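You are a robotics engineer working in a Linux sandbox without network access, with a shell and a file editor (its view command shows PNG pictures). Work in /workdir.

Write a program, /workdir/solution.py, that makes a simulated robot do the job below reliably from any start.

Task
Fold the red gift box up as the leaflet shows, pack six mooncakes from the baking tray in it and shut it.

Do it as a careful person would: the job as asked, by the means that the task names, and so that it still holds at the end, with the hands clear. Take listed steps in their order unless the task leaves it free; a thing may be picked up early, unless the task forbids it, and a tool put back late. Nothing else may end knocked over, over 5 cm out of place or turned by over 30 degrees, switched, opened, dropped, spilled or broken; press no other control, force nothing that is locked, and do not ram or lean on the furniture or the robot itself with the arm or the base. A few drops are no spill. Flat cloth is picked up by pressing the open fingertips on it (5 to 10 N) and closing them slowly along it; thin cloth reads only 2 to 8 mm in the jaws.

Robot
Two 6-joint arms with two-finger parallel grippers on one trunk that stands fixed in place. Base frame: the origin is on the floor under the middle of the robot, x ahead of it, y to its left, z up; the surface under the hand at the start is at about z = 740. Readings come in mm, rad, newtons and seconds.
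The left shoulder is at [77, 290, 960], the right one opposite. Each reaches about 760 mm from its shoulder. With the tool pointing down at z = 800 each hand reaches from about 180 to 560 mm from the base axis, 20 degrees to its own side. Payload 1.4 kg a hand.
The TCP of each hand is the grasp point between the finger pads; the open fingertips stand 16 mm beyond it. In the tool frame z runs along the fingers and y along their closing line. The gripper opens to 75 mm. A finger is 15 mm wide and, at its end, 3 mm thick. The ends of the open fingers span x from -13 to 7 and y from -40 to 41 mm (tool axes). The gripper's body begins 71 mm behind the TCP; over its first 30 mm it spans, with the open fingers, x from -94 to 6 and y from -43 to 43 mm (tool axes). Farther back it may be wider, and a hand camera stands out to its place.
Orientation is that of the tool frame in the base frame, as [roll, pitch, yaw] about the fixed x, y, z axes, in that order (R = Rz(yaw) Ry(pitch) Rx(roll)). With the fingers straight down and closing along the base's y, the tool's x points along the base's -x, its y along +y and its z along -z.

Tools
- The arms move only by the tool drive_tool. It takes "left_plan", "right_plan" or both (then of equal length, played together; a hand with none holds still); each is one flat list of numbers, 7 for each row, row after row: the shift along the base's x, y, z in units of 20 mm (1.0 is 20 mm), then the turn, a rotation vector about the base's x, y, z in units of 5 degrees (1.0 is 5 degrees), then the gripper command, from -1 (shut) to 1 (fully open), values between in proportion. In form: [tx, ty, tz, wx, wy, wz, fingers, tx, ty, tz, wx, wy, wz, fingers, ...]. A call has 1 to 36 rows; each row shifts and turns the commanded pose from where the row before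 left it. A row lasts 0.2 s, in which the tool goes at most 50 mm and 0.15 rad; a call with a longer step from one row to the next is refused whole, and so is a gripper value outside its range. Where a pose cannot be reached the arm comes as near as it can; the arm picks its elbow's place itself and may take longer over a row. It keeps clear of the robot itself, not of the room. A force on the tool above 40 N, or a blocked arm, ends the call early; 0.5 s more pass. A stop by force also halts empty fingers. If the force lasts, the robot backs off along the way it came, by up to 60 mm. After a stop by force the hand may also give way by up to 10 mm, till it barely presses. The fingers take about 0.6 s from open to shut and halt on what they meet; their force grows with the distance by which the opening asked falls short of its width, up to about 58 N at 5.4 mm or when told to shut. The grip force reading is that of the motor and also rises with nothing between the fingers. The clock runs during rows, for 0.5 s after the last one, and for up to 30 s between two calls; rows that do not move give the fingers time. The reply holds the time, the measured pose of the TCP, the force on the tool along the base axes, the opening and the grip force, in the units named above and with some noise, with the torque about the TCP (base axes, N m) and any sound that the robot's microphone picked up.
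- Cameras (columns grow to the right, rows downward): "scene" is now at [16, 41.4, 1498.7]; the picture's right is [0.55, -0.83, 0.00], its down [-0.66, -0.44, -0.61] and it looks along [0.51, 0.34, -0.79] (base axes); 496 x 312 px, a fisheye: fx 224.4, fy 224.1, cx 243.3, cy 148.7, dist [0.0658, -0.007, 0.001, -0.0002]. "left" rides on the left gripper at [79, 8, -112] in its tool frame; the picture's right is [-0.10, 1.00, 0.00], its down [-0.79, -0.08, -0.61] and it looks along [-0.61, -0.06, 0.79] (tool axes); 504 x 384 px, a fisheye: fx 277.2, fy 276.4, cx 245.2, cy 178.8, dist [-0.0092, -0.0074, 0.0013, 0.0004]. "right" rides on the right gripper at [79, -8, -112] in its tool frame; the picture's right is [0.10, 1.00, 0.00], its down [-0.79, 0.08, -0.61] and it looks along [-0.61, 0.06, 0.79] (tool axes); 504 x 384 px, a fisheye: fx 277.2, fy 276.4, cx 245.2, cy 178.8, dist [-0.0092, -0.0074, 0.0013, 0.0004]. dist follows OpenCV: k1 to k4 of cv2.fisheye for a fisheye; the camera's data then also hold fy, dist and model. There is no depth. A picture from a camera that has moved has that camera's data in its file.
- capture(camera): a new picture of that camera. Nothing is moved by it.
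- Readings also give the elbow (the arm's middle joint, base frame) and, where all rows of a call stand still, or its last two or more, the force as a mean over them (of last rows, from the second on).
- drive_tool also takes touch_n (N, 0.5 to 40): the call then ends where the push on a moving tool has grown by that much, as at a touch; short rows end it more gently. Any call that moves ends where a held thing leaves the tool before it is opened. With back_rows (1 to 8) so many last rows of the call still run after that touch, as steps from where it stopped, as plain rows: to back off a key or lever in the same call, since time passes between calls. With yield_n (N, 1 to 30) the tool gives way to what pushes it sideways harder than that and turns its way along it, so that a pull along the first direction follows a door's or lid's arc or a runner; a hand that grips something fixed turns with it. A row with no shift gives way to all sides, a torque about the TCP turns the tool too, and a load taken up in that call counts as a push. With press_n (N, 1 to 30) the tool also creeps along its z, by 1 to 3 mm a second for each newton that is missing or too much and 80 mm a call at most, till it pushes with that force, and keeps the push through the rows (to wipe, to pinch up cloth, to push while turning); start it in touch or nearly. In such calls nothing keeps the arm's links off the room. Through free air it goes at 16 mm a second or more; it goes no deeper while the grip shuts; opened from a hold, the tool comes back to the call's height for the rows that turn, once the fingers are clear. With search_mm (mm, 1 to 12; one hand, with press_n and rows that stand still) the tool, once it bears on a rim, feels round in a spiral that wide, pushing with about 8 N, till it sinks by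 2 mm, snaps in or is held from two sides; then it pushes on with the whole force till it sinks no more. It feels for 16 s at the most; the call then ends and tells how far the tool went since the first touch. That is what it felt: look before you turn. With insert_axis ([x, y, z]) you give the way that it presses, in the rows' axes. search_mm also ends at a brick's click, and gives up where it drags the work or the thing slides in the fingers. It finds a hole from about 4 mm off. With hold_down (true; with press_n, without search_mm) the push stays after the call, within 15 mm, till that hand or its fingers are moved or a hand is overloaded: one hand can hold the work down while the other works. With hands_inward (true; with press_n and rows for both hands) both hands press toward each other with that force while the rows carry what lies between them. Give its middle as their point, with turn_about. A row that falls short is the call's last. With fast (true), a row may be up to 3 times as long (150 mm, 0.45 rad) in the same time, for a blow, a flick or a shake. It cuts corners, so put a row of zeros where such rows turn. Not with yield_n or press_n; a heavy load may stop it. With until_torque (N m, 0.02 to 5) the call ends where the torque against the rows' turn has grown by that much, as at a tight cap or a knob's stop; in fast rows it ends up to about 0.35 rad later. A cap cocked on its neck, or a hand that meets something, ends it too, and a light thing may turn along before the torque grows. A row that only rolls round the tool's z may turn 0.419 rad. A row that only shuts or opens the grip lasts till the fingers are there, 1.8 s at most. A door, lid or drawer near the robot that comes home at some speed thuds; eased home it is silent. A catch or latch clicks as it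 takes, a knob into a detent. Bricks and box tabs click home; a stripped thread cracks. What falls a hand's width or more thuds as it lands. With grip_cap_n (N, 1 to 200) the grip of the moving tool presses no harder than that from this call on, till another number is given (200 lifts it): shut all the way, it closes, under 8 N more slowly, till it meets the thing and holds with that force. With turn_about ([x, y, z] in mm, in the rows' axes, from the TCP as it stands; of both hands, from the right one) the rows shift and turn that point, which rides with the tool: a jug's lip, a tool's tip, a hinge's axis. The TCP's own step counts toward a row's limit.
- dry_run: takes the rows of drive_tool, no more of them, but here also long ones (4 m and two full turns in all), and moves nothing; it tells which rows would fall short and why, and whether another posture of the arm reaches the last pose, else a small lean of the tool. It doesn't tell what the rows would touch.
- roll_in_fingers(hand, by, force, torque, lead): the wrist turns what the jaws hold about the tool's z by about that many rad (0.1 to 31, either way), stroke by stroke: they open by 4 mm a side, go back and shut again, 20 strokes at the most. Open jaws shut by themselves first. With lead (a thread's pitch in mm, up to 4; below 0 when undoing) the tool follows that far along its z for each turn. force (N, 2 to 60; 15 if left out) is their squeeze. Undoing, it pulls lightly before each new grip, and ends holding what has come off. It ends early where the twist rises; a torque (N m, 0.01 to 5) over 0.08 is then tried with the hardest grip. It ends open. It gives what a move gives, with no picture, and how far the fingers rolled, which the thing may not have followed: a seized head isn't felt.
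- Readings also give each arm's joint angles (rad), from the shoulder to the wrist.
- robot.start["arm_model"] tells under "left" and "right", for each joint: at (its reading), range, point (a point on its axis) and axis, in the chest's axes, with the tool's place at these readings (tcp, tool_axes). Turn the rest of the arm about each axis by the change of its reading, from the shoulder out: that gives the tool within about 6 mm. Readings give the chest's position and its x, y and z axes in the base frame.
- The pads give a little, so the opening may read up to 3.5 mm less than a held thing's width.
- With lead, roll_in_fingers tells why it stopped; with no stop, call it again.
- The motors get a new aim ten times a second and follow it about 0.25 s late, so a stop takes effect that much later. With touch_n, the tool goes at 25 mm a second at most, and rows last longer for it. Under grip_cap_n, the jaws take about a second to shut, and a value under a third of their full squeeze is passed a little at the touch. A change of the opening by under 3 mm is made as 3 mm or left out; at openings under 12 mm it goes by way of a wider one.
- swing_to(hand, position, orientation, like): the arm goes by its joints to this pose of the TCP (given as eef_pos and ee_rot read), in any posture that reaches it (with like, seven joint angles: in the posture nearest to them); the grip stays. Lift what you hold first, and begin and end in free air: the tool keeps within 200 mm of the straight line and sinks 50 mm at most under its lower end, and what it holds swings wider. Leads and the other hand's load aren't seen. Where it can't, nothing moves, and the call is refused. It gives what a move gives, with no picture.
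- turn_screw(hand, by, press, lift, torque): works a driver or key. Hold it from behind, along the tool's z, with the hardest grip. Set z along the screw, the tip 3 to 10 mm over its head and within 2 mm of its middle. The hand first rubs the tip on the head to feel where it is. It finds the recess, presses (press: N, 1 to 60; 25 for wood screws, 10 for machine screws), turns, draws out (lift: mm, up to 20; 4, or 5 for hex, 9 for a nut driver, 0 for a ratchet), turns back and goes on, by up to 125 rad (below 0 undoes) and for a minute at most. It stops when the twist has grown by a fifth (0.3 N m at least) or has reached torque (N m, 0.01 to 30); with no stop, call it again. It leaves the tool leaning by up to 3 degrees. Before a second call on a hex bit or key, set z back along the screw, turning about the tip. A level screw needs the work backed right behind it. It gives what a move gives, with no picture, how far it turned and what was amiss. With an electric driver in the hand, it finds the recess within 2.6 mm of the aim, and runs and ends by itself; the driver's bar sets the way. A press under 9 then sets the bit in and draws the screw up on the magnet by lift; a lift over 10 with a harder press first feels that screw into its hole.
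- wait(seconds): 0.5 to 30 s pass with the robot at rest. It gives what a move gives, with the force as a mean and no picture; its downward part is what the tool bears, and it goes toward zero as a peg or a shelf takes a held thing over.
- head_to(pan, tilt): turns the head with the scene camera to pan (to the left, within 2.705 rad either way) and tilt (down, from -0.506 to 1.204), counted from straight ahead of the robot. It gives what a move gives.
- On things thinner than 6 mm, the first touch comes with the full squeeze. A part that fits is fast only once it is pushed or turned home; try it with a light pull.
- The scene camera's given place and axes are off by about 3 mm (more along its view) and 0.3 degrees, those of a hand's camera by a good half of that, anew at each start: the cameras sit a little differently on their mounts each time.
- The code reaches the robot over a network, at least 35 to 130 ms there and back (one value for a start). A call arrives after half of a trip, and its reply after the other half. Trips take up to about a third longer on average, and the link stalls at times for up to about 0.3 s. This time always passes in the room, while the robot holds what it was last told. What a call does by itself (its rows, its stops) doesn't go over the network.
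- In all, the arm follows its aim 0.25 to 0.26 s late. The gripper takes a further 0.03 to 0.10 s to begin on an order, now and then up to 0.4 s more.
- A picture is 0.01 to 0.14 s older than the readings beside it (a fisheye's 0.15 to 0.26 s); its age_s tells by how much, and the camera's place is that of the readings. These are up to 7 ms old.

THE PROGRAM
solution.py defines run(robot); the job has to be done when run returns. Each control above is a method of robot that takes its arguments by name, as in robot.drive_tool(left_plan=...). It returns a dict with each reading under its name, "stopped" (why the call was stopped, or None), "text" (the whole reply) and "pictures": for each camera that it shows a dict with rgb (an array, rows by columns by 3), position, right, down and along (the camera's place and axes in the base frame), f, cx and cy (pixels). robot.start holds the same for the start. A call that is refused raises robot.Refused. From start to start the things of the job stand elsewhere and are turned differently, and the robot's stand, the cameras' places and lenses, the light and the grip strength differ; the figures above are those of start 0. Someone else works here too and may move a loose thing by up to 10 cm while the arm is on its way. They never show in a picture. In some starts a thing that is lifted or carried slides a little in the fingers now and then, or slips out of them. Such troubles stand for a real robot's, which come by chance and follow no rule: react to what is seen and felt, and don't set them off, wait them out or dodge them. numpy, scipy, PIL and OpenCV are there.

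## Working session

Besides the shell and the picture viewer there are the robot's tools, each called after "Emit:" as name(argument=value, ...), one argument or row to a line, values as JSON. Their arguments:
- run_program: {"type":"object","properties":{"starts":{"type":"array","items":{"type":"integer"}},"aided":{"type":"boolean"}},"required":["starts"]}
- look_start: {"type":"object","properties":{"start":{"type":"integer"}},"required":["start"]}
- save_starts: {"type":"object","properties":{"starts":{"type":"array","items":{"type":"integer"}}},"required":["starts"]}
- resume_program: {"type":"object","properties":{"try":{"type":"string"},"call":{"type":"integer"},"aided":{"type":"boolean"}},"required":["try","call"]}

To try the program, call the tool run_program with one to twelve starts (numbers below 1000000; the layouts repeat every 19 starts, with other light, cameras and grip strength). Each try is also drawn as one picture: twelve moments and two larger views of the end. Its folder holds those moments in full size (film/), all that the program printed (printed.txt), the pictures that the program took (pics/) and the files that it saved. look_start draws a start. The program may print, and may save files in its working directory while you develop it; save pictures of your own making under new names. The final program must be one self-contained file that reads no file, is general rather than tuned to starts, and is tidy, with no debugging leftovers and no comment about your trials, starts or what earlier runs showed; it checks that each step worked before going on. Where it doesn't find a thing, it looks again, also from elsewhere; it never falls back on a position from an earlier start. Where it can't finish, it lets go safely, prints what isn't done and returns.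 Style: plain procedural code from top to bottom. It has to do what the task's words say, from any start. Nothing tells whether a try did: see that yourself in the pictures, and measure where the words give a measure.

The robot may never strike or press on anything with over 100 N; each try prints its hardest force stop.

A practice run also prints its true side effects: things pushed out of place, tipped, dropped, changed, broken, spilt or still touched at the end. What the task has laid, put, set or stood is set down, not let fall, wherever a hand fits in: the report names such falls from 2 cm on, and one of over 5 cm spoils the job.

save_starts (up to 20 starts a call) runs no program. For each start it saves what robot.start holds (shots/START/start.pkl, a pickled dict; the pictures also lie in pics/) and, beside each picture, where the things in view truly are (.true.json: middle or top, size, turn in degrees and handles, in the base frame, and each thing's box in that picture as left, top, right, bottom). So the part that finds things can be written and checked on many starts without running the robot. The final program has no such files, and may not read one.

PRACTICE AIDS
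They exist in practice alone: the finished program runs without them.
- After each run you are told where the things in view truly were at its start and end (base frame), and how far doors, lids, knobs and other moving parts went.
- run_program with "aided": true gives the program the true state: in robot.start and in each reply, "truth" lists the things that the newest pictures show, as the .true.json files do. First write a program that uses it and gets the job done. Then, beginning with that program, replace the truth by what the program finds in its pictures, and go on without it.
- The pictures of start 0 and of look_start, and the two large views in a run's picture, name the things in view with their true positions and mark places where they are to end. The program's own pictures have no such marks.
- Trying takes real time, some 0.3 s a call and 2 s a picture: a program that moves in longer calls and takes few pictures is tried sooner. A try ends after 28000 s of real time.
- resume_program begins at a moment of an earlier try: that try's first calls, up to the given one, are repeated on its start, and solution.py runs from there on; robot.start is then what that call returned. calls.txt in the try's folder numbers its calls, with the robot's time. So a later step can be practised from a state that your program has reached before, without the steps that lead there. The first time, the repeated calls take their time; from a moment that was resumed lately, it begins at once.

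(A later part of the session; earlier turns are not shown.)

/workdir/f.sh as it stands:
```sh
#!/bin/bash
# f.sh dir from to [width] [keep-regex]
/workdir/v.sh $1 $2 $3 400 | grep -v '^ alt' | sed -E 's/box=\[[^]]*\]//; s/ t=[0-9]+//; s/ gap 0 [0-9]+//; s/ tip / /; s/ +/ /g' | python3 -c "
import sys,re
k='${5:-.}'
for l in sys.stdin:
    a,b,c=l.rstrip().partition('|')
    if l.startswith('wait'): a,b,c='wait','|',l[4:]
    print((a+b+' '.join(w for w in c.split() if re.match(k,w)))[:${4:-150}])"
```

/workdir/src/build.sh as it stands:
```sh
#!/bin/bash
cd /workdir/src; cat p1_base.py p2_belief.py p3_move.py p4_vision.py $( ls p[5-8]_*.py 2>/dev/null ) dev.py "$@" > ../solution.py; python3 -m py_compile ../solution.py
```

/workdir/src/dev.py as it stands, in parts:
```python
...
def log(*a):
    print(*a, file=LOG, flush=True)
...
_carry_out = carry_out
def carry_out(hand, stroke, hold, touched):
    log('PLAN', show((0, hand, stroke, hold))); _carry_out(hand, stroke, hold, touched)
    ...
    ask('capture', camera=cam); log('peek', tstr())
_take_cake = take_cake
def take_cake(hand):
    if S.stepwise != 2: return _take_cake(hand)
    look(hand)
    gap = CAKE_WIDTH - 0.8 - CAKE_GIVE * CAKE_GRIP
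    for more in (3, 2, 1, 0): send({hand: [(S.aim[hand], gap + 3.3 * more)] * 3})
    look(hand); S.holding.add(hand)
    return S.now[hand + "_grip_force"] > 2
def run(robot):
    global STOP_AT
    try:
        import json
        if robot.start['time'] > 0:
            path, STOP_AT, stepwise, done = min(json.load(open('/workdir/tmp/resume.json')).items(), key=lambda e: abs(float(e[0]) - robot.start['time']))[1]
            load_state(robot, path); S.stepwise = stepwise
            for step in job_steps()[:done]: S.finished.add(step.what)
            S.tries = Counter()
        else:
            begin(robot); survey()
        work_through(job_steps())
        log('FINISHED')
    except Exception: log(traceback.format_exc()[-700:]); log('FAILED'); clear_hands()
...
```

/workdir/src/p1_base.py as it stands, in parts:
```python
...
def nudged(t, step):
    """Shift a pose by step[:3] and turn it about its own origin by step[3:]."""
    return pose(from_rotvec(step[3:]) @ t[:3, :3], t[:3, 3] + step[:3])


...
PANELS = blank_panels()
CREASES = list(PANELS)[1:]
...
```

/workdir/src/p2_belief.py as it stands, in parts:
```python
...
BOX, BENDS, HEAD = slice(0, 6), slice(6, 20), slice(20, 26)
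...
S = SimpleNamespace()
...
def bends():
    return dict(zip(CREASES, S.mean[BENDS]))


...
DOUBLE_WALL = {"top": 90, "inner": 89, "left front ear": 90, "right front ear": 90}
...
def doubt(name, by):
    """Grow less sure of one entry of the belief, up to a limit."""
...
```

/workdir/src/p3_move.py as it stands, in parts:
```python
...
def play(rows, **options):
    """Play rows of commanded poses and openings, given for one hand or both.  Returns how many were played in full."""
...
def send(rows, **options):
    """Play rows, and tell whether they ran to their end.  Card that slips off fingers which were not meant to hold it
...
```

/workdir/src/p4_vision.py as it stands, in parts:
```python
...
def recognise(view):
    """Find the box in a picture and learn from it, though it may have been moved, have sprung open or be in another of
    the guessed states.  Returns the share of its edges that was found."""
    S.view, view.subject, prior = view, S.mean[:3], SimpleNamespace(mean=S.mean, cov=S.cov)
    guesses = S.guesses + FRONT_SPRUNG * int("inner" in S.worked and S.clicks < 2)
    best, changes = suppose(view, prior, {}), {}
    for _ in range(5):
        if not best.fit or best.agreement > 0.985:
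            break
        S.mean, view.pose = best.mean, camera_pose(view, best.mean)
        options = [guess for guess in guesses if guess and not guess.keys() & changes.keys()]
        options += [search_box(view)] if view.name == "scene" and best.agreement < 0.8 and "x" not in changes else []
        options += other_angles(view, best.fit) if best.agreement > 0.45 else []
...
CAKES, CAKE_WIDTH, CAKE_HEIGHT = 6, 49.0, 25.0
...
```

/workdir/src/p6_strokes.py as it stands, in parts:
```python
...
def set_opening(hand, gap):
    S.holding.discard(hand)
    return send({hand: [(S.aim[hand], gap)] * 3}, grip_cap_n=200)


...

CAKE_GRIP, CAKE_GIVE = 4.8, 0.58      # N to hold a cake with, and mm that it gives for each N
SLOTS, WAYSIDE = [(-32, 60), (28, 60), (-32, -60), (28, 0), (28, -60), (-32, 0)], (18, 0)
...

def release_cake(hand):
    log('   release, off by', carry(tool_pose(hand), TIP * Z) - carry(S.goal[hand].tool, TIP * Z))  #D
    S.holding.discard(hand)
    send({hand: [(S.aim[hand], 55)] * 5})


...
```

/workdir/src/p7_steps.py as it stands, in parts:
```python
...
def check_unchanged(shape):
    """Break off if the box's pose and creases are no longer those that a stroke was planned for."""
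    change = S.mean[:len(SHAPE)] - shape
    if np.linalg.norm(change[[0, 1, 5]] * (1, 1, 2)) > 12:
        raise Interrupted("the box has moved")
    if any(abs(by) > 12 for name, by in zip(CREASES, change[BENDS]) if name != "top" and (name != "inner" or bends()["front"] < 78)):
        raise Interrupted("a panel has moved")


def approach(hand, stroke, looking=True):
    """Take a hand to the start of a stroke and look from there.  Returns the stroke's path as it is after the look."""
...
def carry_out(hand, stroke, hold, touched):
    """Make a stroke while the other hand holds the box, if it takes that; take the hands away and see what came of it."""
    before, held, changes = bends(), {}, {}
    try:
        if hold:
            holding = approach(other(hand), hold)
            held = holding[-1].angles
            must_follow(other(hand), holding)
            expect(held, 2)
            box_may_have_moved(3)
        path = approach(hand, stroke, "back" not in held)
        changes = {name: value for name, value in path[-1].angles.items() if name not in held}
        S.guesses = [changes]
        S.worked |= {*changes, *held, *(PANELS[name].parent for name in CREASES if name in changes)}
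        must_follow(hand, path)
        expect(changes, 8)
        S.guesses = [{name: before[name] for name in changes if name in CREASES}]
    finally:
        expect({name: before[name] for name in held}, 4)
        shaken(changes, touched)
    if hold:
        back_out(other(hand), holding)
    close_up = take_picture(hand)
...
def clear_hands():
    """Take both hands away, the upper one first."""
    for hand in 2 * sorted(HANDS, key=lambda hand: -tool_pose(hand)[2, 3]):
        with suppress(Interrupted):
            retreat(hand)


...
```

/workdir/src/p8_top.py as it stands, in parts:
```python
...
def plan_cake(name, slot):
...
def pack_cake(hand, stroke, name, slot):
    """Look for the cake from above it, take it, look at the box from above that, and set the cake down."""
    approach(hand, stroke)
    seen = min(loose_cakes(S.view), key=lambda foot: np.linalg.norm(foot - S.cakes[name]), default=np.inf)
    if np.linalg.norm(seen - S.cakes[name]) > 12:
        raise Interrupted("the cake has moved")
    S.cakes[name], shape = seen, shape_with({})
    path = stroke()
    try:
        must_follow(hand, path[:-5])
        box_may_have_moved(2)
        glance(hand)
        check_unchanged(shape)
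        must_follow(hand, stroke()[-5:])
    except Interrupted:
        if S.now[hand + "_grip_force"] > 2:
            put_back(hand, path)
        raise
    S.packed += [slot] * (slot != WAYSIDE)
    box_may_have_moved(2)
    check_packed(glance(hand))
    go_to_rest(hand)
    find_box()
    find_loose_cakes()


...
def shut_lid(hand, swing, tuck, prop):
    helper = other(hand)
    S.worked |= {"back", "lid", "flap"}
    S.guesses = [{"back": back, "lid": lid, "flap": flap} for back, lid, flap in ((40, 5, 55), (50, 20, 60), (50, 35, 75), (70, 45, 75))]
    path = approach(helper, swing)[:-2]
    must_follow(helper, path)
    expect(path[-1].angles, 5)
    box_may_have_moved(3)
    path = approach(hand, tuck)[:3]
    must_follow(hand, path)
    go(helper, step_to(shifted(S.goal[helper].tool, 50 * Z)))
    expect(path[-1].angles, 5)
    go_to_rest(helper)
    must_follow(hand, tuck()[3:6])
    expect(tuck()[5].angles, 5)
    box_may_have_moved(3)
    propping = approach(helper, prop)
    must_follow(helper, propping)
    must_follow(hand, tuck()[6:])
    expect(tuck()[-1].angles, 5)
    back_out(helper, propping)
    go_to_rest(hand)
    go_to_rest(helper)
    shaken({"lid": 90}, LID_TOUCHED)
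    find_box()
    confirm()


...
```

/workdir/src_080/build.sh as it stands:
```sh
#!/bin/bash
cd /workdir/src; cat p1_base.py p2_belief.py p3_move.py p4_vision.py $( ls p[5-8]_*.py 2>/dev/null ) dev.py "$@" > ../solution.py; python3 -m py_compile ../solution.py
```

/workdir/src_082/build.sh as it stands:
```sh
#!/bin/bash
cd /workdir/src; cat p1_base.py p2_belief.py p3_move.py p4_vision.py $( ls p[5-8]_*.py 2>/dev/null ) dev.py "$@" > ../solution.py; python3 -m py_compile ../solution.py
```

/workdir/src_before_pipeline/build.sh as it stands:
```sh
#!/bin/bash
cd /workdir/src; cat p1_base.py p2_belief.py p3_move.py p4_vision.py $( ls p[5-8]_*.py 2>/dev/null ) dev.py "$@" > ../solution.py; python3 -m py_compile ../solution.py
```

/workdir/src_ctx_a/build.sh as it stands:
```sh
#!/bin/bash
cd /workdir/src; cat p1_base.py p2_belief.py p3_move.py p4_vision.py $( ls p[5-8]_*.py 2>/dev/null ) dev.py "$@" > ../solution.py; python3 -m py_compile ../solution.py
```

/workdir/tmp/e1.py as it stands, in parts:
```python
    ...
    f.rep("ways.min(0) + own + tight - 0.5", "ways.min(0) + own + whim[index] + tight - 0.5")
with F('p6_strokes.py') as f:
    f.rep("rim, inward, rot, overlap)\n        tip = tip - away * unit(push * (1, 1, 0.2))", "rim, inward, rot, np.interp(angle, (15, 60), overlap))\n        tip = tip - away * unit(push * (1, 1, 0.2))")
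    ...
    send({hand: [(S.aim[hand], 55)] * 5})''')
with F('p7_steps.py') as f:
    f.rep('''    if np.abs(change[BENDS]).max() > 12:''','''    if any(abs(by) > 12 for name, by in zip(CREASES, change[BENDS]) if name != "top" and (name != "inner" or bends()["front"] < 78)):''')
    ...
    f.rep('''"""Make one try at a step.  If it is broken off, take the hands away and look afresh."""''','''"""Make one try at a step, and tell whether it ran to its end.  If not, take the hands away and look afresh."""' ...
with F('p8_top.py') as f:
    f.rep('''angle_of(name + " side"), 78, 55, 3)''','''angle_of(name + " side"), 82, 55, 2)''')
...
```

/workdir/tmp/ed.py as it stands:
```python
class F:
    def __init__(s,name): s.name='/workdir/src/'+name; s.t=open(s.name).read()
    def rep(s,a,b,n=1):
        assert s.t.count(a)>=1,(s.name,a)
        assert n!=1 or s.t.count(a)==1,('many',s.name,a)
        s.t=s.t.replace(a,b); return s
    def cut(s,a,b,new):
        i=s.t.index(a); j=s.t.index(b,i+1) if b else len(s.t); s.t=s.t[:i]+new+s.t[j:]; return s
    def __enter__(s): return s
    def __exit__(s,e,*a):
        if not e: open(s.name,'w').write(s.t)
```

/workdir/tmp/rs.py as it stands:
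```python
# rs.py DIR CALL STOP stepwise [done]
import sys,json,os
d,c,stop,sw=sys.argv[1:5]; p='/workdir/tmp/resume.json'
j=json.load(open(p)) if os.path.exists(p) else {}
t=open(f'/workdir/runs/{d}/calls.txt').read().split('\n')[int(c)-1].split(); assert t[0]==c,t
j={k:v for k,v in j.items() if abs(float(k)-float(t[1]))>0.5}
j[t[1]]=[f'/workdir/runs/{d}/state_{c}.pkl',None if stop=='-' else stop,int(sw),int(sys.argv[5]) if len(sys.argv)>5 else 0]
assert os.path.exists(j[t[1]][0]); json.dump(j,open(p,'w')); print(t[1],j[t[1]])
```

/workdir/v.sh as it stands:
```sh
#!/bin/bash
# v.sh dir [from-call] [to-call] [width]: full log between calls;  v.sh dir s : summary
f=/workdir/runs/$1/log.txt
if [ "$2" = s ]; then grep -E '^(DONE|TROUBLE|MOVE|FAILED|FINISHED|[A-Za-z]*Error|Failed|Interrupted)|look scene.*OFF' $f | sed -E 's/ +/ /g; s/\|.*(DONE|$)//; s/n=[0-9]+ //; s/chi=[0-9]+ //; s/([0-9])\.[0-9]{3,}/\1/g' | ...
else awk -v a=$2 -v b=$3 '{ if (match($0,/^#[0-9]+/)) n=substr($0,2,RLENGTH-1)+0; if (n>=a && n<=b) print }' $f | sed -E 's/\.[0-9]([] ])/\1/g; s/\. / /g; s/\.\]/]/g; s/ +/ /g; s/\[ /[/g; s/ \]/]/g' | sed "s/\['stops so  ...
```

```bash
cd /workdir/src; cat > /workdir/tmp/e2.py <<'E'
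import sys; sys.path.insert(0,'/workdir/tmp')
from ed import F
with F('p6_strokes.py') as f:
    f.cut("def take_cake", "def release_cake", '''def take_cake(hand):
    """Close on a cake just so far that it is held without a dent.  As the fingers make no small steps, they come to
    each narrower opening from a wider one."""
    gap = CAKE_WIDTH - 1.8
    for widest in (5, 2, 2):
        if not send({hand: [(S.aim[hand], gap + 3.3 * more) for more in (5, 4, 3, 3, 2, 2, 1, 1, 1, 0, 0, 0) if more <= widest]}):
            return False
        lacking = CAKE_GRIP - S.now[hand + "_grip_force"]
        if lacking < 1.5:
            S.holding.add(hand)
            return True
        gap -= min(CAKE_GIVE * lacking, 1.5)
    set_opening(hand, 62)
    return False


''')
    f.rep("CAKE_GRIP, CAKE_GIVE = 4.8, 0.58 ", "CAKE_GRIP, CAKE_GIVE = 4.6, 0.5 ")
with F('p4_vision.py') as f:
    f.rep('''int("inner" in S.worked and S.clicks < 2)''','''int(S.clicks < 2 and ("inner" in S.worked or bends()["top"] > 20))''')
with F('p7_steps.py') as f:
    f.rep('''        S.worked |= {*changes, *held, *(PANELS[name].parent for name in CREASES if name in changes)}
''','')
    f.rep('''    before, held, changes = bends(), {}, {}
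''','''    before, held, changes = bends(), {}, {}
    work_on(stroke()[-1].angles)
''')
    f.rep('''def carry_out(hand''','''def work_on(creases):
    """Note the creases that a stroke bends, and those that bear it.  Only these are expected to be found changed."""
    S.worked = {name for crease in CREASES if crease in creases for name in (crease, PANELS[crease].parent)}


def carry_out(hand''')
    f.rep('''    if any(abs(by) > 12 for name, by in zip(CREASES, change[BENDS]) if name != "top" and (name != "inner" or bends()["front"] < 78)):''',
          '''    unsure = ("top", "inner") if bends()["front"] > 78 else ("top",)
    if any(abs(by) > 12 for name, by in zip(CREASES, change[BENDS]) if name in S.worked and name not in unsure):''')
with F('p8_top.py') as f:
    f.rep('''    S.worked |= {"back", "lid", "flap"}
''','''    work_on(("lid", "flap"))
''')
    f.rep('''    approach(hand, stroke)
    seen =''','''    work_on(())
    approach(hand, stroke)
    seen =''')
with F('dev.py') as f:
    f.cut("_take_cake = take_cake", "def run(robot):", "")
    f.rep("            S.tries = Counter()", "            S.tries = Counter(); [doubt(n, 0) for n in CREASES]")
E
python3 /workdir/tmp/e2.py && ./build.sh
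```

```text
(no output)
```

Emit:
resume_program(
  try="082_start7",
  call=572,
  aided=true,
)

```text
start 7: the program ran to its end; ended at 1276 s after 23 calls; force stops 0; side effects: none; picture: runs/084_start7/film.png
truly, at the start (base frame, mm): red gift box middle [279.0, 132.0, 741.0], turned -36.0 degrees; mooncake middle [444.0, -21.0, 756.0], turned 172.0 degrees; red gift box inside top [280.0, 133.0, 743.0], turned -36.0 degrees; mooncake middle [391.0, -81.0, 756.0], turned 138.0 degrees; mooncake middle [497.0, 38.0, 756.0], turned -154.0 degrees; mooncake middle [451.0, -134.0, 756.0], turned 155.0 degrees; mooncake middle [557.0, -15.0, 756.0], turned -137.0 degrees; mooncake middle [504.0, -74.0, 756.0], turned -171.0 degrees; red gift box back wall middle [338.0, 214.0, 741.0], turned to -0.0 degrees (shut 90.0, open 0.0); red gift box right front ear middle [322.0, -25.0, 741.0], turned to -0.0 degrees (shut 90.0, open 0.0); red gift box right back ear middle [440.0, 140.0, 741.0], turned to 0.0 degrees (shut 90.0, open 0.0); red gift box lid middle [394.0, 292.0, 741.0], turned to 0.0 degrees (shut 90.0, open 0.0); red gift box right side middle [382.0, 58.0, 741.0], turned to 0.0 degrees (shut 90.0, open 0.0); red gift box right lid wing middle [490.0, 227.0, 741.0], turned to 0.0 degrees (shut 90.0, open 0.0); red gift box left back ear middle [235.0, 287.0, 741.0], turned to 0.0 degrees (shut 90.0, open 0.0); red gift box inner wall middle [188.0, 4.0, 741.0], turned to -0.0 degrees (shut 90.0, open 0.0)
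truly, at the end (base frame, mm): red gift box middle [391.0, 194.0, 742.0], turned -35.0 degrees; mooncake middle [445.0, -22.0, 756.0], turned 172.0 degrees; red gift box inside top [392.0, 196.0, 743.0], turned -35.0 degrees; mooncake middle [391.0, -82.0, 756.0], turned 138.0 degrees; mooncake middle [498.0, 38.0, 756.0], turned -154.0 degrees; mooncake middle [451.0, -135.0, 756.0], turned 155.0 degrees; mooncake middle [558.0, -16.0, 756.0], turned -137.0 degrees; mooncake middle [504.0, -75.0, 756.0], turned -171.0 degrees; red gift box left back ear middle [373.0, 298.0, 766.0], turned to 87.7 degrees (shut 90.0, open 0.0); red gift box left side middle [308.0, 252.0, 766.0], turned to 90.9 degrees (shut 90.0, open 0.0); red gift box left lid wing middle [411.0, 425.0, 742.0], turned to 1.1 degrees (shut 90.0, open 0.0); gift box leaflet middle [239.0, 638.0, 873.0], turned -49.0 degrees; red gift box back wall middle [449.0, 277.0, 742.0], turned to -0.0 degrees (shut 90.0, open 0.0); red gift box lid middle [504.0, 356.0, 741.0], turned to 0.0 degrees (shut 90.0, open 0.0); red gift box wall top middle [349.0, 134.0, 791.0], turned to 80.9 degrees (shut 90.0, open 0.0); red gift box inner wall middle [351.0, 137.0, 768.0], turned to 98.2 degrees (shut 90.0, open 0.0)
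truly, parts that move: red gift box back wall turns from 90 (shut) to 0 (open) degrees: -0 at the start, -4.2 to 10.9 on the way, -0 at the end; red gift box right front ear turns from 90 (shut) to 0 (open) degrees: -0 at the start, -12.6 to 162.8 on the way, 89.6 at the end; red gift box right back ear turns from 90 (shut) to 0 (open) degrees: 0 at the start, -12.6 to 161.2 on the way, 91.2 at the end; red gift box lid turns from 90 (shut) to 0 (open) degrees: 0 at the start, 0 to 0.3 on the way, 0 at the end; red gift box right side turns from 90 (shut) to 0 (open) degrees: 0 at the start, 0 to 140.6 on the way, 88.9 at the end; red gift box right lid wing turns from 90 (shut) to 0 (open) degrees: 0 at the start, 0 to 1.3 on the way, 1.3 at the end; red gift box left back ear turns from 90 (shut) to 0 (open) degrees: 0 at the start, -35.6 to 157.2 on the way, 87.7 at the end; red gift box inner wall turns from 90 (shut) to 0 (open) degrees: -0 at the start, -0 to 110.1 on the way, 98.2 at the end
Broken off while pressing the tabs home: a panel has moved.
```

```bash
cd /workdir; d=$(ls runs | tail -1); ./s.sh $d | cut -c1-150; ./f.sh $d 572 620 150 '(front|top|inner)=' | grep -v -e place -e 'gap 7[45]' | head -40
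```

```text
#0 pth !phm@574 | inner=107 front=90 rfe=90 rs=89 ~top=80/70 ~inner=92/107
#576 pth click, click | inner=98 top=81 ~top=90/81 ~inner=89/98
FINISHED
#573 l [-74 54 100] e [-1 -0 0] [] F [-0 0 1] gap 39 0 |inner=107 front=90
#574 look left n=221 ok=0.90 chi=4 mis=-1465 box [385 200 55] err [-5 5 0] OFF top=80/70 inner=92/107 rfe=95/90 |inner=107 front=90
TROUBLE a panel has moved
#576 look scene n=362 ok=0.92 chi=2 mis=3804 box [386 200 56] err [-3 5 1] OFF top=80/70 inner=92/107 |inner=107
===== pressing the tabs home
PLAN 0 press l z[0 0 -1]x[-0 1 0]
#577 l [-74 -37 101] e [-1 2 1] [] F [-0 2 0] gap 39 0 |front=90
#578 look left n=94 ok=0.97 chi=5 mis=-788 box [385 200 56] err [-4 5 1] OFF top=80/70 inner=92/107 |front=90
#580 l [-73 -37 101] e [-0 2 1] [90, 84, 96, 90, 90, 90, 90] F [-1 2 -0] gap 39 0 |top=70 inner=107 front=90
#581 l [-75 -38 24] e [-2 1 -0] [90, 84, 96, 90, 90, 90, 90] F [0 -0 0] gap 25 0 |top=70 inner=107 front=90
#582 l [-75 -37 21] e [-2 2 -3] [90, 84, 96, 90, 90, 90, 90] F [0 -1 2] gap 9 17 |inner=110 front=90 top=70
HEARD 583 click, click
#583 l [-73 -37 2] e [-0 2 -5] [90, 84, 96, 90, 90, 90, 90] F [-0 -0 25] gap 9 11 |front=90 inner=99 top=82
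#584 l [-73 -36 3] e [-0 3 -4] [90, 84, 96, 90, 90, 90, 90] F [0 0 -1] gap 9 11 |front=90 inner=99 top=82
#585 l [-73 -38 6] e [-0 1 -1] [90, 84, 96, 90, 90, 90, 90] F [-0 0 -1] gap 25 0 |front=90 inner=98 top=81
#586 l [-72 -38 64] e [0 1 -3] [90, 84, 96, 90, 90, 90, 90] F [0 0 -3] gap 25 0 |top=81 inner=98 front=90
#587 l [-72 -39 64] e [0 0 -3] [90, 84, 96, 90, 90, 90, 90] F [-0 -2 -1] gap 3 0 |top=81 inner=98 front=90
#588 l [-72 -40 54] e [0 -0 0] [90, 84, 96, 90, 90, 90, 90] F [-0 0 0] gap 3 0 |top=81 inner=98 front=90
#589 l [-73 -40 52] e [-0 -0 -1] [90, 84, 96, 90, 90, 90, 90] F [0 -1 20] gap 3 0 |top=81 inner=98 front=90
wait|top=81 inner=98 front=90
#591 l [-73 -38 54] e [-0 2 0] [90, 84, 96, 90, 90, 90, 90] F [-0 3 -1] gap 3 0 |top=81 inner=98 front=90
#592 l [-72 -40 80] e [0 -0 -4] [90, 84, 96, 90, 90, 90, 90] F [0 -1 -2] gap 3 0 |top=81 inner=98 front=90
#595 look scene n=367 ok=0.92 chi=0 mis=3819 box [385 200 55] err [-5 6 0] OFF top=90/81 inner=89/98 |top=81 inner=98
#593 look left n=77 ok=1.00 chi=4 mis=-815 box [385 200 55] err [-5 6 0] OFF top=90/81 inner=89/98 |front=90
DONE pressing the tabs home call 595 t 1276 |front=31 top=81 inner=98
FINISHED
```

```bash
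cd /workdir/src; python3 - <<'E'
import sys; sys.path.insert(0,'/workdir/tmp')
from ed import F
with F('p7_steps.py') as f:
    f.rep('''unsure = ("top", "inner") if bends()["front"] > 78 else ("top",)''','''unsure = DOUBLE_WALL if bends()["front"] > 78 else ("top",)''')
E
./build.sh; python3 /workdir/tmp/rs.py 082_start9 575 - 0
```

```text
1342.9 ['/workdir/runs/082_start9/state_575.pkl', None, 0, 0]
```

Emit:
resume_program(
  try="082_start9",
  call=575,
  aided=true,
)

```text
start 9: the program ran to its end; ended at 1692 s after 229 calls; force stops 0; side effects: mooncake broken; picture: runs/085_start9/film.png
truly, at the start (base frame, mm): red gift box middle [385.0, 110.0, 741.0], turned -25.0 degrees; mooncake middle [613.0, -220.0, 756.0], turned -133.0 degrees; red gift box inside top [386.0, 112.0, 743.0], turned -25.0 degrees; mooncake middle [668.0, -162.0, 756.0], turned -116.0 degrees; mooncake middle [555.0, -166.0, 756.0], turned -99.0 degrees; mooncake middle [497.0, -111.0, 756.0], turned -65.0 degrees; mooncake middle [552.0, -52.0, 756.0], turned -48.0 degrees; mooncake middle [610.0, -107.0, 756.0], turned -82.0 degrees; red gift box left front ear middle [227.0, 71.0, 741.0], turned to -0.0 degrees (shut 90.0, open 0.0); red gift box front wall middle [342.0, 19.0, 741.0], turned to -0.0 degrees (shut 90.0, open 0.0); red gift box left side middle [271.0, 164.0, 741.0], turned to 0.0 degrees (shut 90.0, open 0.0); red gift box wall top middle [330.0, -6.0, 741.0], turned to -0.0 degrees (shut 90.0, open 0.0); red gift box inner wall middle [318.0, -31.0, 741.0], turned to -0.0 degrees (shut 90.0, open 0.0); red gift box left back ear middle [314.0, 255.0, 741.0], turned to 0.0 degrees (shut 90.0, open 0.0); red gift box back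 wall middle [428.0, 202.0, 741.0], turned to -0.0 degrees (shut 90.0, open 0.0); red gift box right front ear middle [455.0, -36.0, 741.0], turned to -0.0 degrees (shut 90.0, open 0.0)
truly, at the end (base frame, mm): mooncake middle [377.0, 63.0, 755.0], turned -125.0 degrees; gift box leaflet middle [246.0, 591.0, 873.0], turned -46.0 degrees; red gift box left lid wing middle [315.0, 210.0, 781.0], turned to 100.5 degrees (shut 90.0, open 0.0); red gift box left side middle [308.0, 215.0, 766.0], turned to 90.2 degrees (shut 90.0, open 0.0); red gift box lid middle [376.0, 139.0, 799.0], turned to 86.4 degrees (shut 90.0, open 0.0); red gift box back wall middle [431.0, 182.0, 766.0], turned to 86.9 degrees (shut 90.0, open 0.0); red gift box lid flap middle [318.0, 95.0, 787.0], turned to 91.1 degrees (shut 90.0, open 0.0); red gift box wall top middle [311.0, 90.0, 791.0], turned to 90.0 degrees (shut 90.0, open 0.0); red gift box front wall middle [309.0, 88.0, 766.0], turned to 89.4 degrees (shut 90.0, open 0.0); baking tray middle [583.0, -137.0, 746.0], turned 47.0 degrees; red gift box right lid wing middle [428.0, 62.0, 781.0], turned to 102.6 degrees (shut 90.0, open 0.0); red gift box right side middle [431.0, 54.0, 766.0], turned to 91.5 degrees (shut 90.0, open 0.0)
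truly, parts that move: red gift box left front ear turns from 90 (shut) to 0 (open) degrees: -0 at the start, -0 to 89.6 on the way, 89.6 at the end; red gift box front wall turns from 90 (shut) to 0 (open) degrees: -0 at the start, -0 to 89.4 on the way, 89.4 at the end; red gift box left side turns from 90 (shut) to 0 (open) degrees: 0 at the start, 0 to 90.2 on the way, 90.2 at the end; red gift box wall top turns from 90 (shut) to 0 (open) degrees: -0 at the start, -0 to 90 on the way, 90 at the end; red gift box inner wall turns from 90 (shut) to 0 (open) degrees: -0 at the start, -0 to 89.4 on the way, 89.4 at the end; red gift box left back ear turns from 90 (shut) to 0 (open) degrees: 0 at the start, 0 to 90 on the way, 89.4 at the end; red gift box back wall turns from 90 (shut) to 0 (open) degrees: -0 at the start, -0 to 90.5 on the way, 86.9 at the end; red gift box right front ear turns from 90 (shut) to 0 (open) degrees: -0 at the start, -0 to -0 on the way, -0 at the end
Broken off while packing mooncake 6: a stroke was cut short.
Broken off while packing mooncake 6: a stroke was cut short.
Broken off while packing mooncake 6: a stroke was cut short.
```

```bash
cd /workdir; d=$(ls runs | tail -1); ./s.sh $d | cut -c1-150; grep -E 'in box|place|MOVE' runs/$d/log.txt | tr -s ' ' | tr '\n' ';' | cut -c1-1500
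```

```text
#0 pm2 | rs=92 
#596 pm3 |  
#625 pm4 |  
#649 pm5 | rw=103 
#674 pm6 !swcs@691 |  
#694 pm6 !swcs@712 |  
#715 pm6 !swcs@734 |  
#737 pm6 |  
#766 sl | flap=91 lid=86 back=87 
FINISHED
 in box [25.4 58.2]; in box [-36.5 -61.4]; in box [-34.2 60.4]; in box [25.2 3.6]; in box [25.5 56.8]; in box [-37.1 -62.8]; in box [ 27.2 -55.9]; in box [24.2 2.1]; in box [24.4 58.3]; in box [ 26.8 -55.1];
```

```bash
cd /workdir; d=085_start9; grep -E '^#.* gap (4[0-9])\.' runs/$d/log.txt | sed -E 's/ t=[0-9]+//; s/tip (\[[^]]*\]).*gap/\1/; s/\|.*//; s/stopped in row/STOP/; s/\(.*hand\):.*//; s/ +/ /g; s/\.[0-9]?( |\])/\1/; s/\.[0-9]?( |\])/\1/; s/\.[0-9]?( |\])/\1/' | tr '\n' ';' | cut -c1-3000; echo; ./f.sh $d 676 693 150 xx
```

```text
#584 r [ -52 -353 14] 47.4 2.0 ;#585 r [ -52 -353 14 ] 46.2 5.1 ;#586 r [-33 58 76] 46.2 5.2 ;#588 r [-29 60 74] 46.2 5.8 ;#589 r [-30 60 70] 46.2 5.2 ;#590 r [-29 60 71] 46.2 5.1 ;#591 r [-33 59 11] 46.2 5.2 ;#611 l [ -66 -269 12] 47.4 3.1 ;#612 l [-35 -60 72] 47.4 2.4 ;#615 l [-34 -60 69] 47.4 3.2 ;#616 l [-35 -60 71] 47.4 2.7 ;#617 l [-33 -62 74] 47.4 2.9 ;#618 l [-34 -62 74] 47.4 2.9 ;#619 l [-34 -61 73] 47.4 2.7 ;#620 l [-34 -61 12] 47.4 2.9 ;#634 r [ 41 -421 16] 47.0 2.0 ;#635 r [ 41 -421 16] 45.9 6.1 STOP 8 ;#636 r [ 43 -421 16] 45.9 6.2 ;#637 r [28 2 75] 45.9 6.0 ;#639 r [27 2 68] 45.9 6.5 ;#640 r [27 3 68] 45.9 6.7 ;#641 r [30 4 78 ] 45.9 6.0 ;#642 r [27 2 72] 45.9 6.4 ;#643 r [27 3 70] 45.9 6.6 ;#644 r [27 3 14] 45.9 5.7 ;#661 l [ 14 -263 12] 46.2 6.2 ;#662 l [ 25 -60 71] 46.2 6.0 ;#664 l [ 25 -60 68] 46.2 6.4 ;#665 l [ 27 -61 70] 46.2 5.8 ;#666 l [ 27 -62 73] 46.2 6.5 ;#667 l [ 27 -62 73 ] 46.2 6.5 ;#668 l [ 29 -64 74] 46.2 6.4 ;#669 l [ 26 -60 11] 46.2 5.8 ;#687 r [ 28 -339 15] 47.0 1.9 ;#688 r [ 29 -339 15] 45.5 0.0 STOP 8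 ;#689 r [ 29 -339 14] 45.5 0.0 ;#690 r [ 28 -339 13] 44.8 0.5 ;#709 r [ 28 -339 13] 47.0 0.0 ;#710 r [ 28 -338 13] 45.9 0.0 ;#711 r [ 28 -338 13] 44.4 1.2 ;#730 r [ 28 -336 12] 46.6 0.1 ;#731 r [ 28 -336 12] 45.9 0.3 ;#732 r [ 29 -336 12] 44.4 2.9 STOP 8 ;#733 r [ 28 -336 12] 44.4 2.3 ;#751 r [ 28 -335 14] 47.4 0.6 ;#752 r [ 28 -335 14] 45.5 0.2 ;#753 r [ 28 -335 14] 43.3 5.9 ;#754 r [-32 -1 75 ] 42.9 5.8 ;#756 r [-29 0 75] 42.9 5.9 ;#757 r [-26 1 74] 42.9 5.8 ;#758 r [-30 -0 70] 42.9 5.8 ;#759 r [-31 -0 70] 42.9 6.3 ;#760 r [-30 -0 71] 42.9 5.7 ;#761 r [-31 0 13] 42.9 5.9 ;

#678 r [23 -338 91] e [-0 -3 2] [] F [-0 -1 0] gap 71 0 |
#679 look right n=82 ok=0.93 chi=2 mis=0 box [381 150 38] err [-1 3 1] |
#681 r [30 -339 47] e [0 0 1] [] F [-0 -0 0] gap 67 0 |
#682 r [28 -339 41] e [-1 0 -5] [] F [1 -0 -0] gap 67 0 |
#683 r [27 -340 43] e [-2 0 -2] [] F [0 -0 -1] gap 67 0 |
#684 r [27 -340 43] e [-2 -0 -2] [] F [-0 0 -1] gap 67 0 |
#685 r [34 -341 49] e [4 -1 3] [] F [4 -1 0] gap 67 0 |
#686 r [28 -339 16] e [-1 0 1] [] F [0 0 0] gap 67 0 |
#687 r [28 -339 15] e [-1 0 1] [] F [-1 0 1] gap 47 1 |
#688 r [29 -339 15] e [-0 1 1] [] F [-0 -1 1] gap 45 0 stopped in row 8 (right hand): the held thing left the tool; the commanded pose is now the meas
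#689 l [79 267 247] e [0 0 2] [] F [-0 0 -1] gap 75 0 |
#689 r [29 -339 14] e [-0 0 0] [] F [-2 1 0] gap 45 0 |
#690 r [28 -339 13] e [-1 1 -0] [] F [-3 1 2] gap 44 0 |
#691 r [28 -339 13] e [-1 1 -0] [] F [-2 0 1] gap 61 0 |
TROUBLE a stroke was cut short
#692 r [0 -328 68] e [-1 1 -6] [] F [4 -1 -1] gap 61 0 |
#693 r [-354 -318 244] e [-0 2 0] [] F [2 -1 -0] gap 75 0 |
```

View /workdir/runs/085_start9/film.png

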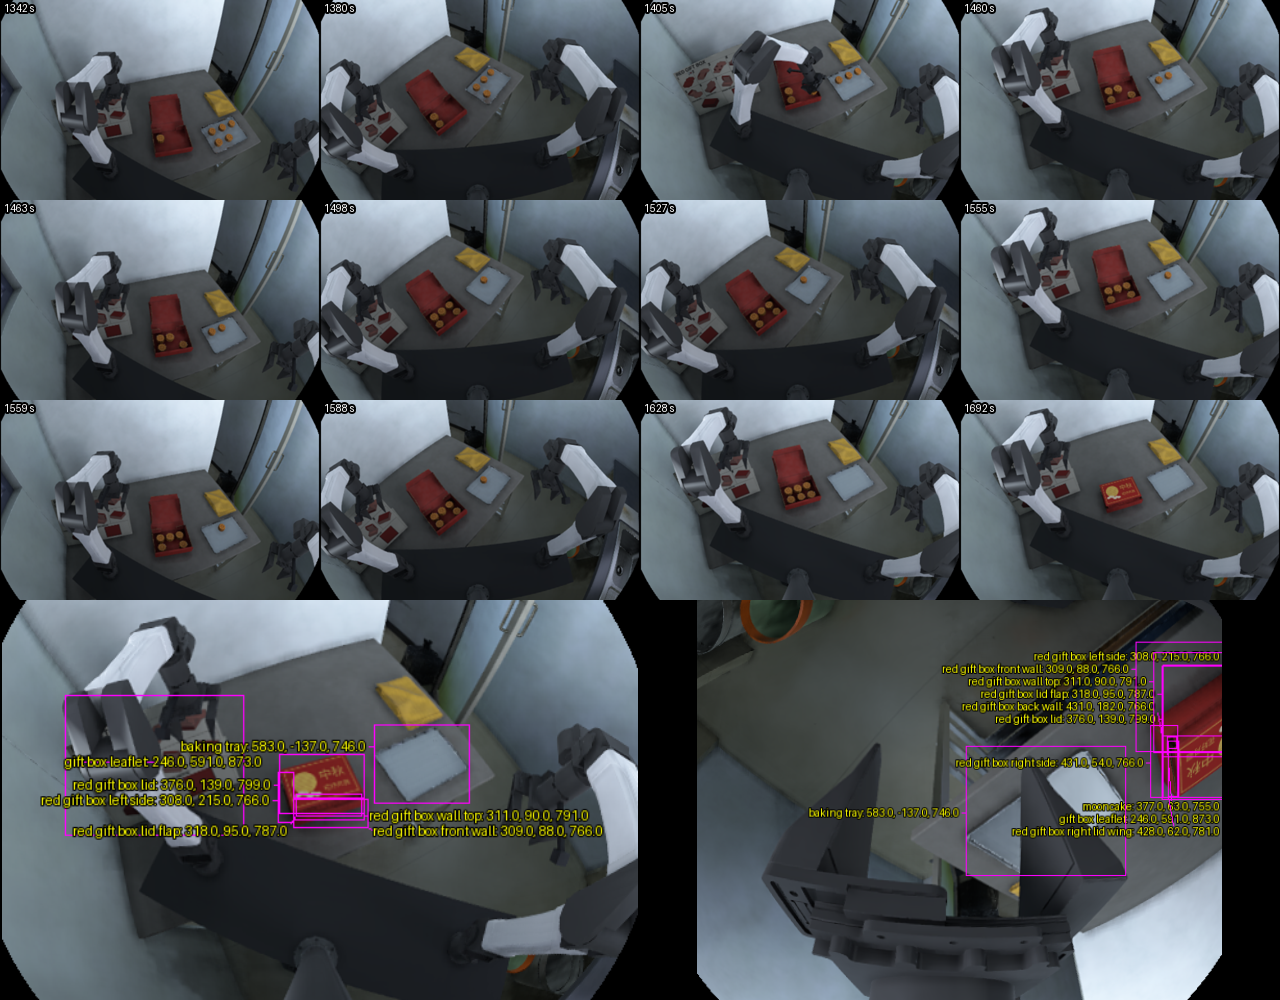

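```bash
cd /workdir; d=085_start9; ./f.sh $d 767 810 150 '(back|lid|flap)=' | grep -v 'gap 7[45]' | tail -32
```

```text
#771 l [212 59 160] e [-2 -1 -4] [45, 0, 55] F [-1 0 -0] |flap=51 lid=0 back=46
#772 l [175 63 189] e [0 2 -3] [57, 1, 57] F [4 -2 1] |flap=51 lid=2 back=56
#773 l [133 60 205] e [1 1 -2] [68, 2, 58] F [5 -0 0] |flap=51 lid=4 back=67
#774 l [82 60 210] e [-3 1 -2] [79, 4, 60] F [4 -1 0] |flap=52 lid=6 back=80
#775 l [41 61 205] e [-0 2 -1] [90, 5, 61] F [4 -1 1] |flap=55 lid=8 back=89
#776 l [4 61 193] e [0 3 -1] [90, 19, 61] F [1 1 1] |flap=58 lid=21 back=90
#777 l [-28 60 173] e [1 3 0] [90, 34, 61] F [2 0 1] |flap=57 lid=36
#778 r [-16 4 234] e [-2 -1 0] [] F [-4 -1 0] gap 31 0 |flap=57 lid=36
#779 look right n=180 ok=0.94 chi=1 mis=-165 box [381 150 38] err [-1 3 0] |flap=57 lid=36
#781 r [-13 4 194] e [0 -1 0] [90, 34, 61] F [-0 -0 0] gap 31 0 |flap=57 lid=36
#782 r [-30 3 163] e [-8 -1 -8] [90, 38, 61] F [4 -0 2] gap 31 0 |flap=64 lid=40
#783 l [-27 56 222] e [0 -0 -1] [] F [0 0 -1] |flap=64 lid=40
#785 r [-46 3 142] e [-8 -1 -11] [90, 46, 61] F [5 0 1] gap 31 0 |flap=64 lid=49
#786 r [-55 4 127] e [-5 -2 -7] [90, 55, 61] F [4 -0 0] gap 31 0 |flap=63 lid=55
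#787 r [-62 4 111] e [-4 -3 -1] [90, 63, 61] F [-1 -1 3] gap 31 0 |flap=56 lid=64
#788 l [117 10 80] e [1 4 -0] [] F [-0 0 0] gap 59 0 |flap=56 back=88 lid=65
#789 look left n=116 ok=0.97 chi=0 mis=-7 box [381 151 38] err [-1 4 0] OFF flap=61/56 |flap=56 back=88 lid=65
#791 l [90 7 7] e [6 0 2] [90, 63, 61] F [1 -2 24] gap 59 0 |back=88 flap=55 lid=66
#792 r [-51 1 87] e [-6 -4 -13] [90, 64, 108] F [-8 0 1] gap 31 1 |back=88 flap=89 lid=72
#793 r [-46 2 96] e [-7 -6 -10] [90, 64, 108] F [-7 -0 0] gap 31 1 |back=88 flap=94 lid=69
#794 r [-43 1 90] e [-7 -8 -9] [90, 68, 118] F [-9 -2 3] gap 31 2 |back=88 flap=108 lid=70
#795 r [-43 2 78] e [-3 -9 -9] [90, 73, 118] F [-2 -2 2] gap 31 1 |back=88 flap=114 lid=76
#796 r [-43 3 74] e [-0 -10 -2] [90, 78, 116] F [-3 -2 3] gap 31 2 |back=88 flap=114 lid=78
#797 r [-44 3 71] e [1 -11 -0] [90, 78, 116] F [-3 -3 4] gap 31 3 |back=88 flap=114 lid=79
#798 r [-68 3 59] e [4 -2 13] [90, 90, 92] F [-4 -3 16] gap 31 0 |flap=95 back=87 lid=87
wait|flap=95 back=87 lid=87
#800 r [-79 4 90] e [-0 -1 -3] [90, 90, 92] F [-0 -0 -2] gap 31 0 |back=87 flap=91 lid=86
#801 l [113 6 75] e [-2 -0 -4] [] F [-0 -0 -1] gap 59 0 |flap=91 back=87 lid=86
#804 look scene n=377 ok=1.00 chi=18 mis=6486 box [369 136 37] err [-0 2 0] OFF lid=90/86 |lid=86 back=87 flap=91
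DONE shutting the lid call 804 t 1692 |lid=86 flap=91 back=87
DONE pressing the lid down call 804 t 1692 |lid=86 flap=91 back=87
FINISHED
```

```bash
cd /workdir/src; cat > /workdir/tmp/x_grip.py <<'E'

def g(hand): return f"{S.now[hand+'_finger_gap']:.1f}/{S.now[hand+'_grip_force']:.1f}" + ('!' if S.now['stopped'] else '')
def to(hand, gap, **o):
    for v in (gap + 6.6, gap + 3.3): play({hand: [(S.aim[hand], v)] * 2}, grip_cap_n=200)
    play({hand: [(S.aim[hand], gap)] * 4}, **o); return g(hand)
def cap(hand, f, start=53, end=0):
    play({hand: [(S.aim[hand], start)] * 2}, grip_cap_n=200)
    play({hand: [(S.aim[hand], end)] * 7}, grip_cap_n=f); return g(hand)
TESTS = [lambda h: [(v, to(h, v)) for v in (47.2, 46.4, 47.2, 45.6, 47.2, 44.8, 47.2, 44, 47.2, 43, 47.2)],
         lambda h: [to(h, 47.2)] + [(f, cap(h, f), to(h, 47.2)) for f in (2, 3, 3, 4, 4, 5, 5, 6)],
         lambda h: [to(h, 47.2)] + [(f, cap(h, f, 60), to(h, 47.2)) for f in (3, 3, 4, 4)] + [(f, cap(h, f, 50.5, 44), to(h, 47.2)) for f in (3, 4, 4, 5, 5)]]
def take_cake(hand):
    log('RESULT', hand, *TESTS.pop(0)(hand)); set_opening(hand, 62); return False
def work_through(steps):
    for name in sorted(S.cakes, key=lambda n: -S.cakes[n][0])[:3]:
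        try: min((plan_cake(name, s) for s in (SLOTS[0], WAYSIDE)), key=lambda p: p.cost).make()
        except Interrupted as e: log(e); clear_hands()
E
./build.sh /workdir/tmp/x_grip.py
```

```text
(no output)
```

Emit:
resume_program(
  try="082_start9",
  call=575,
  aided=true,
)

```text
start 9: the program ran to its end; ended at 1559 s after 160 calls; force stops 0; side effects: none; picture: runs/086_start9/film.png
truly, at the start (base frame, mm): red gift box middle [385.0, 110.0, 741.0], turned -25.0 degrees; mooncake middle [613.0, -220.0, 756.0], turned -133.0 degrees; red gift box inside top [386.0, 112.0, 743.0], turned -25.0 degrees; mooncake middle [668.0, -162.0, 756.0], turned -116.0 degrees; mooncake middle [555.0, -166.0, 756.0], turned -99.0 degrees; mooncake middle [497.0, -111.0, 756.0], turned -65.0 degrees; mooncake middle [552.0, -52.0, 756.0], turned -48.0 degrees; mooncake middle [610.0, -107.0, 756.0], turned -82.0 degrees; red gift box left front ear middle [227.0, 71.0, 741.0], turned to -0.0 degrees (shut 90.0, open 0.0); red gift box front wall middle [342.0, 19.0, 741.0], turned to -0.0 degrees (shut 90.0, open 0.0); red gift box left side middle [271.0, 164.0, 741.0], turned to 0.0 degrees (shut 90.0, open 0.0); red gift box wall top middle [330.0, -6.0, 741.0], turned to -0.0 degrees (shut 90.0, open 0.0); red gift box inner wall middle [318.0, -31.0, 741.0], turned to -0.0 degrees (shut 90.0, open 0.0); red gift box left back ear middle [314.0, 255.0, 741.0], turned to 0.0 degrees (shut 90.0, open 0.0); red gift box back wall middle [428.0, 202.0, 741.0], turned to -0.0 degrees (shut 90.0, open 0.0); red gift box right front ear middle [455.0, -36.0, 741.0], turned to -0.0 degrees (shut 90.0, open 0.0)
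truly, at the end (base frame, mm): red gift box middle [383.0, 147.0, 741.0], turned -53.0 degrees; mooncake middle [369.0, 208.0, 755.0], turned 176.0 degrees; red gift box inside top [385.0, 148.0, 743.0], turned -53.0 degrees; mooncake middle [667.0, -160.0, 756.0], turned -116.0 degrees; mooncake middle [555.0, -163.0, 756.0], turned -99.0 degrees; mooncake middle [497.0, -111.0, 756.0], turned -65.0 degrees; mooncake middle [552.0, -53.0, 756.0], turned -48.0 degrees; mooncake middle [610.0, -107.0, 756.0], turned -82.0 degrees; gift box leaflet middle [246.0, 591.0, 873.0], turned -46.0 degrees; red gift box left lid wing middle [462.0, 324.0, 825.0], turned to 100.9 degrees (shut 90.0, open 0.0); red gift box left side middle [322.0, 227.0, 766.0], turned to 90.2 degrees (shut 90.0, open 0.0); red gift box left back ear middle [397.0, 250.0, 766.0], turned to 88.6 degrees (shut 90.0, open 0.0); red gift box lid flap middle [573.0, 291.0, 867.0], turned to 50.9 degrees (shut 90.0, open 0.0); red gift box lid middle [524.0, 254.0, 808.0], turned to -0.3 degrees (shut 90.0, open 0.0); red gift box back wall middle [461.0, 206.0, 755.0], turned to 33.7 degrees (shut 90.0, open 0.0); red gift box wall top middle [325.0, 102.0, 791.0], turned to 89.7 degrees (shut 90.0, open 0.0)
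truly, parts that move: red gift box left front ear turns from 90 (shut) to 0 (open) degrees: -0 at the start, -0 to -0 on the way, -0 at the end; red gift box front wall turns from 90 (shut) to 0 (open) degrees: -0 at the start, -0 to -0 on the way, -0 at the end; red gift box left side turns from 90 (shut) to 0 (open) degrees: 0 at the start, 0 to 90.2 on the way, 90.2 at the end; red gift box wall top turns from 90 (shut) to 0 (open) degrees: -0 at the start, -0 to 89.7 on the way, 89.7 at the end; red gift box inner wall turns from 90 (shut) to 0 (open) degrees: -0 at the start, -0 to -0 on the way, -0 at the end; red gift box left back ear turns from 90 (shut) to 0 (open) degrees: 0 at the start, 0 to 88.6 on the way, 88.6 at the end; red gift box back wall turns from 90 (shut) to 0 (open) degrees: -0 at the start, -0 to 33.7 on the way, 33.7 at the end; red gift box right front ear turns from 90 (shut) to 0 (open) degrees: -0 at the start, -0 to -0 on the way, -0 at the end
```

```bash
cd /workdir; d=$(ls runs | tail -1); grep -E 'RESULT|Error|no pose' runs/$d/log.txt | tr -d "'"
```

```text
RESULT right (47.2, 47.4/3.2!) (46.4, 47.0/3.6) (47.2, 47.4/3.0) (45.6, 45.9/7.6) (47.2, 47.4/3.0) (44.8, 45.5/10.2) (47.2, 46.2/5.7!) (44, 45.5/11.3) (47.2, 46.2/5.8!) (43, 44.8/17.4) (47.2, 47.4/3.2!)
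RESULT right 47.4/1.1 (2, 46.6/2.6, 47.4/2.2) (3, 46.6/3.3, 47.0/2.8) (3, 46.6/3.1, 45.9/6.1) (4, 46.6/4.1, 45.9/5.7) (4, 46.6/3.7, 45.9/6.1) (5, 46.6/3.5, 45.9/5.8) (5, 46.6/3.4, 45.9/5.4) (6, 45.5/8.4, 47.4/0.1)
RESULT right 47.4/1.7 (3, 46.2/4.6, 45.9/6.7) (3, 47.4/2.3, 46.2/5.5) (4, 46.2/5.2, 46.2/6.1) (4, 46.2/5.1, 46.2/5.6!) (3, 47.4/2.1, 46.2/6.2) (4, 46.6/3.6, 47.4/2.7!) (4, 47.0/3.3, 47.4/2.2!) (5, 45.5/8.4, 46.2/6.1) (5, 46.6/3.5, 47.4/2.5!)
```

```bash
cd /workdir/src; python3 - <<'E'
t=open('/workdir/tmp/x_grip.py').read()
i=t.index('TESTS ='); j=t.index('def take_cake')
t=t[:i]+'''def turned(h, k):
    a = S.aim[h]; play({h: [(a, 64)] * 2}, grip_cap_n=200); S.aim[h] = S.aim[h]
    play({h: [(nudged(a, np.r_[(-1) ** k * 4 * a[:3, 1], 0, 0, 0]), 64)] * 2})
TESTS = [lambda h: [(turned(h, k), cap(h, 3.5, 64))[1] for k in range(11)]] * 5
'''+t[j:].replace('[:3]','')
open('/workdir/tmp/x_grip.py','w').write(t)
E
./build.sh /workdir/tmp/x_grip.py
```

```text
(no output)
```

Emit:
resume_program(
  try="082_start9",
  call=575,
  aided=true,
)

```text
start 9: the program ran to its end; ended at 1773 s after 277 calls; force stops 0; side effects: none; picture: runs/087_start9/film.png
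truly, at the start (base frame, mm): red gift box middle [385.0, 110.0, 741.0], turned -25.0 degrees; mooncake middle [613.0, -220.0, 756.0], turned -133.0 degrees; red gift box inside top [386.0, 112.0, 743.0], turned -25.0 degrees; mooncake middle [668.0, -162.0, 756.0], turned -116.0 degrees; mooncake middle [555.0, -166.0, 756.0], turned -99.0 degrees; mooncake middle [497.0, -111.0, 756.0], turned -65.0 degrees; mooncake middle [552.0, -52.0, 756.0], turned -48.0 degrees; mooncake middle [610.0, -107.0, 756.0], turned -82.0 degrees; red gift box left front ear middle [227.0, 71.0, 741.0], turned to -0.0 degrees (shut 90.0, open 0.0); red gift box front wall middle [342.0, 19.0, 741.0], turned to -0.0 degrees (shut 90.0, open 0.0); red gift box left side middle [271.0, 164.0, 741.0], turned to 0.0 degrees (shut 90.0, open 0.0); red gift box wall top middle [330.0, -6.0, 741.0], turned to -0.0 degrees (shut 90.0, open 0.0); red gift box inner wall middle [318.0, -31.0, 741.0], turned to -0.0 degrees (shut 90.0, open 0.0); red gift box left back ear middle [314.0, 255.0, 741.0], turned to 0.0 degrees (shut 90.0, open 0.0); red gift box back wall middle [428.0, 202.0, 741.0], turned to -0.0 degrees (shut 90.0, open 0.0); red gift box right front ear middle [455.0, -36.0, 741.0], turned to -0.0 degrees (shut 90.0, open 0.0)
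truly, at the end (base frame, mm): red gift box middle [383.0, 147.0, 741.0], turned -53.0 degrees; mooncake middle [369.0, 208.0, 755.0], turned 176.0 degrees; red gift box inside top [385.0, 148.0, 743.0], turned -53.0 degrees; mooncake middle [666.0, -157.0, 756.0], turned -116.0 degrees; mooncake middle [558.0, -164.0, 756.0], turned -100.0 degrees; mooncake middle [502.0, -109.0, 756.0], turned -66.0 degrees; mooncake middle [551.0, -52.0, 756.0], turned -47.0 degrees; mooncake middle [612.0, -105.0, 756.0], turned -82.0 degrees; gift box leaflet middle [246.0, 591.0, 873.0], turned -46.0 degrees; red gift box left lid wing middle [462.0, 324.0, 825.0], turned to 100.9 degrees (shut 90.0, open 0.0); red gift box left side middle [322.0, 227.0, 766.0], turned to 90.2 degrees (shut 90.0, open 0.0); red gift box left back ear middle [397.0, 250.0, 766.0], turned to 88.6 degrees (shut 90.0, open 0.0); red gift box lid flap middle [573.0, 291.0, 867.0], turned to 50.9 degrees (shut 90.0, open 0.0); red gift box lid middle [524.0, 254.0, 808.0], turned to -0.3 degrees (shut 90.0, open 0.0); red gift box back wall middle [461.0, 206.0, 755.0], turned to 33.7 degrees (shut 90.0, open 0.0); red gift box wall top middle [325.0, 102.0, 791.0], turned to 89.7 degrees (shut 90.0, open 0.0)
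truly, parts that move: red gift box left front ear turns from 90 (shut) to 0 (open) degrees: -0 at the start, -0 to -0 on the way, -0 at the end; red gift box front wall turns from 90 (shut) to 0 (open) degrees: -0 at the start, -0 to 89.4 on the way, 89.4 at the end; red gift box left side turns from 90 (shut) to 0 (open) degrees: 0 at the start, 0 to 90.2 on the way, 90.2 at the end; red gift box wall top turns from 90 (shut) to 0 (open) degrees: -0 at the start, -0 to 89.7 on the way, 89.7 at the end; red gift box inner wall turns from 90 (shut) to 0 (open) degrees: -0 at the start, -0 to 89.4 on the way, 89.4 at the end; red gift box left back ear turns from 90 (shut) to 0 (open) degrees: 0 at the start, 0 to 88.6 on the way, 88.6 at the end; red gift box back wall turns from 90 (shut) to 0 (open) degrees: -0 at the start, -0 to 33.7 on the way, 33.7 at the end; red gift box right front ear turns from 90 (shut) to 0 (open) degrees: -0 at the start, -0 to -0 on the way, -0 at the end
```

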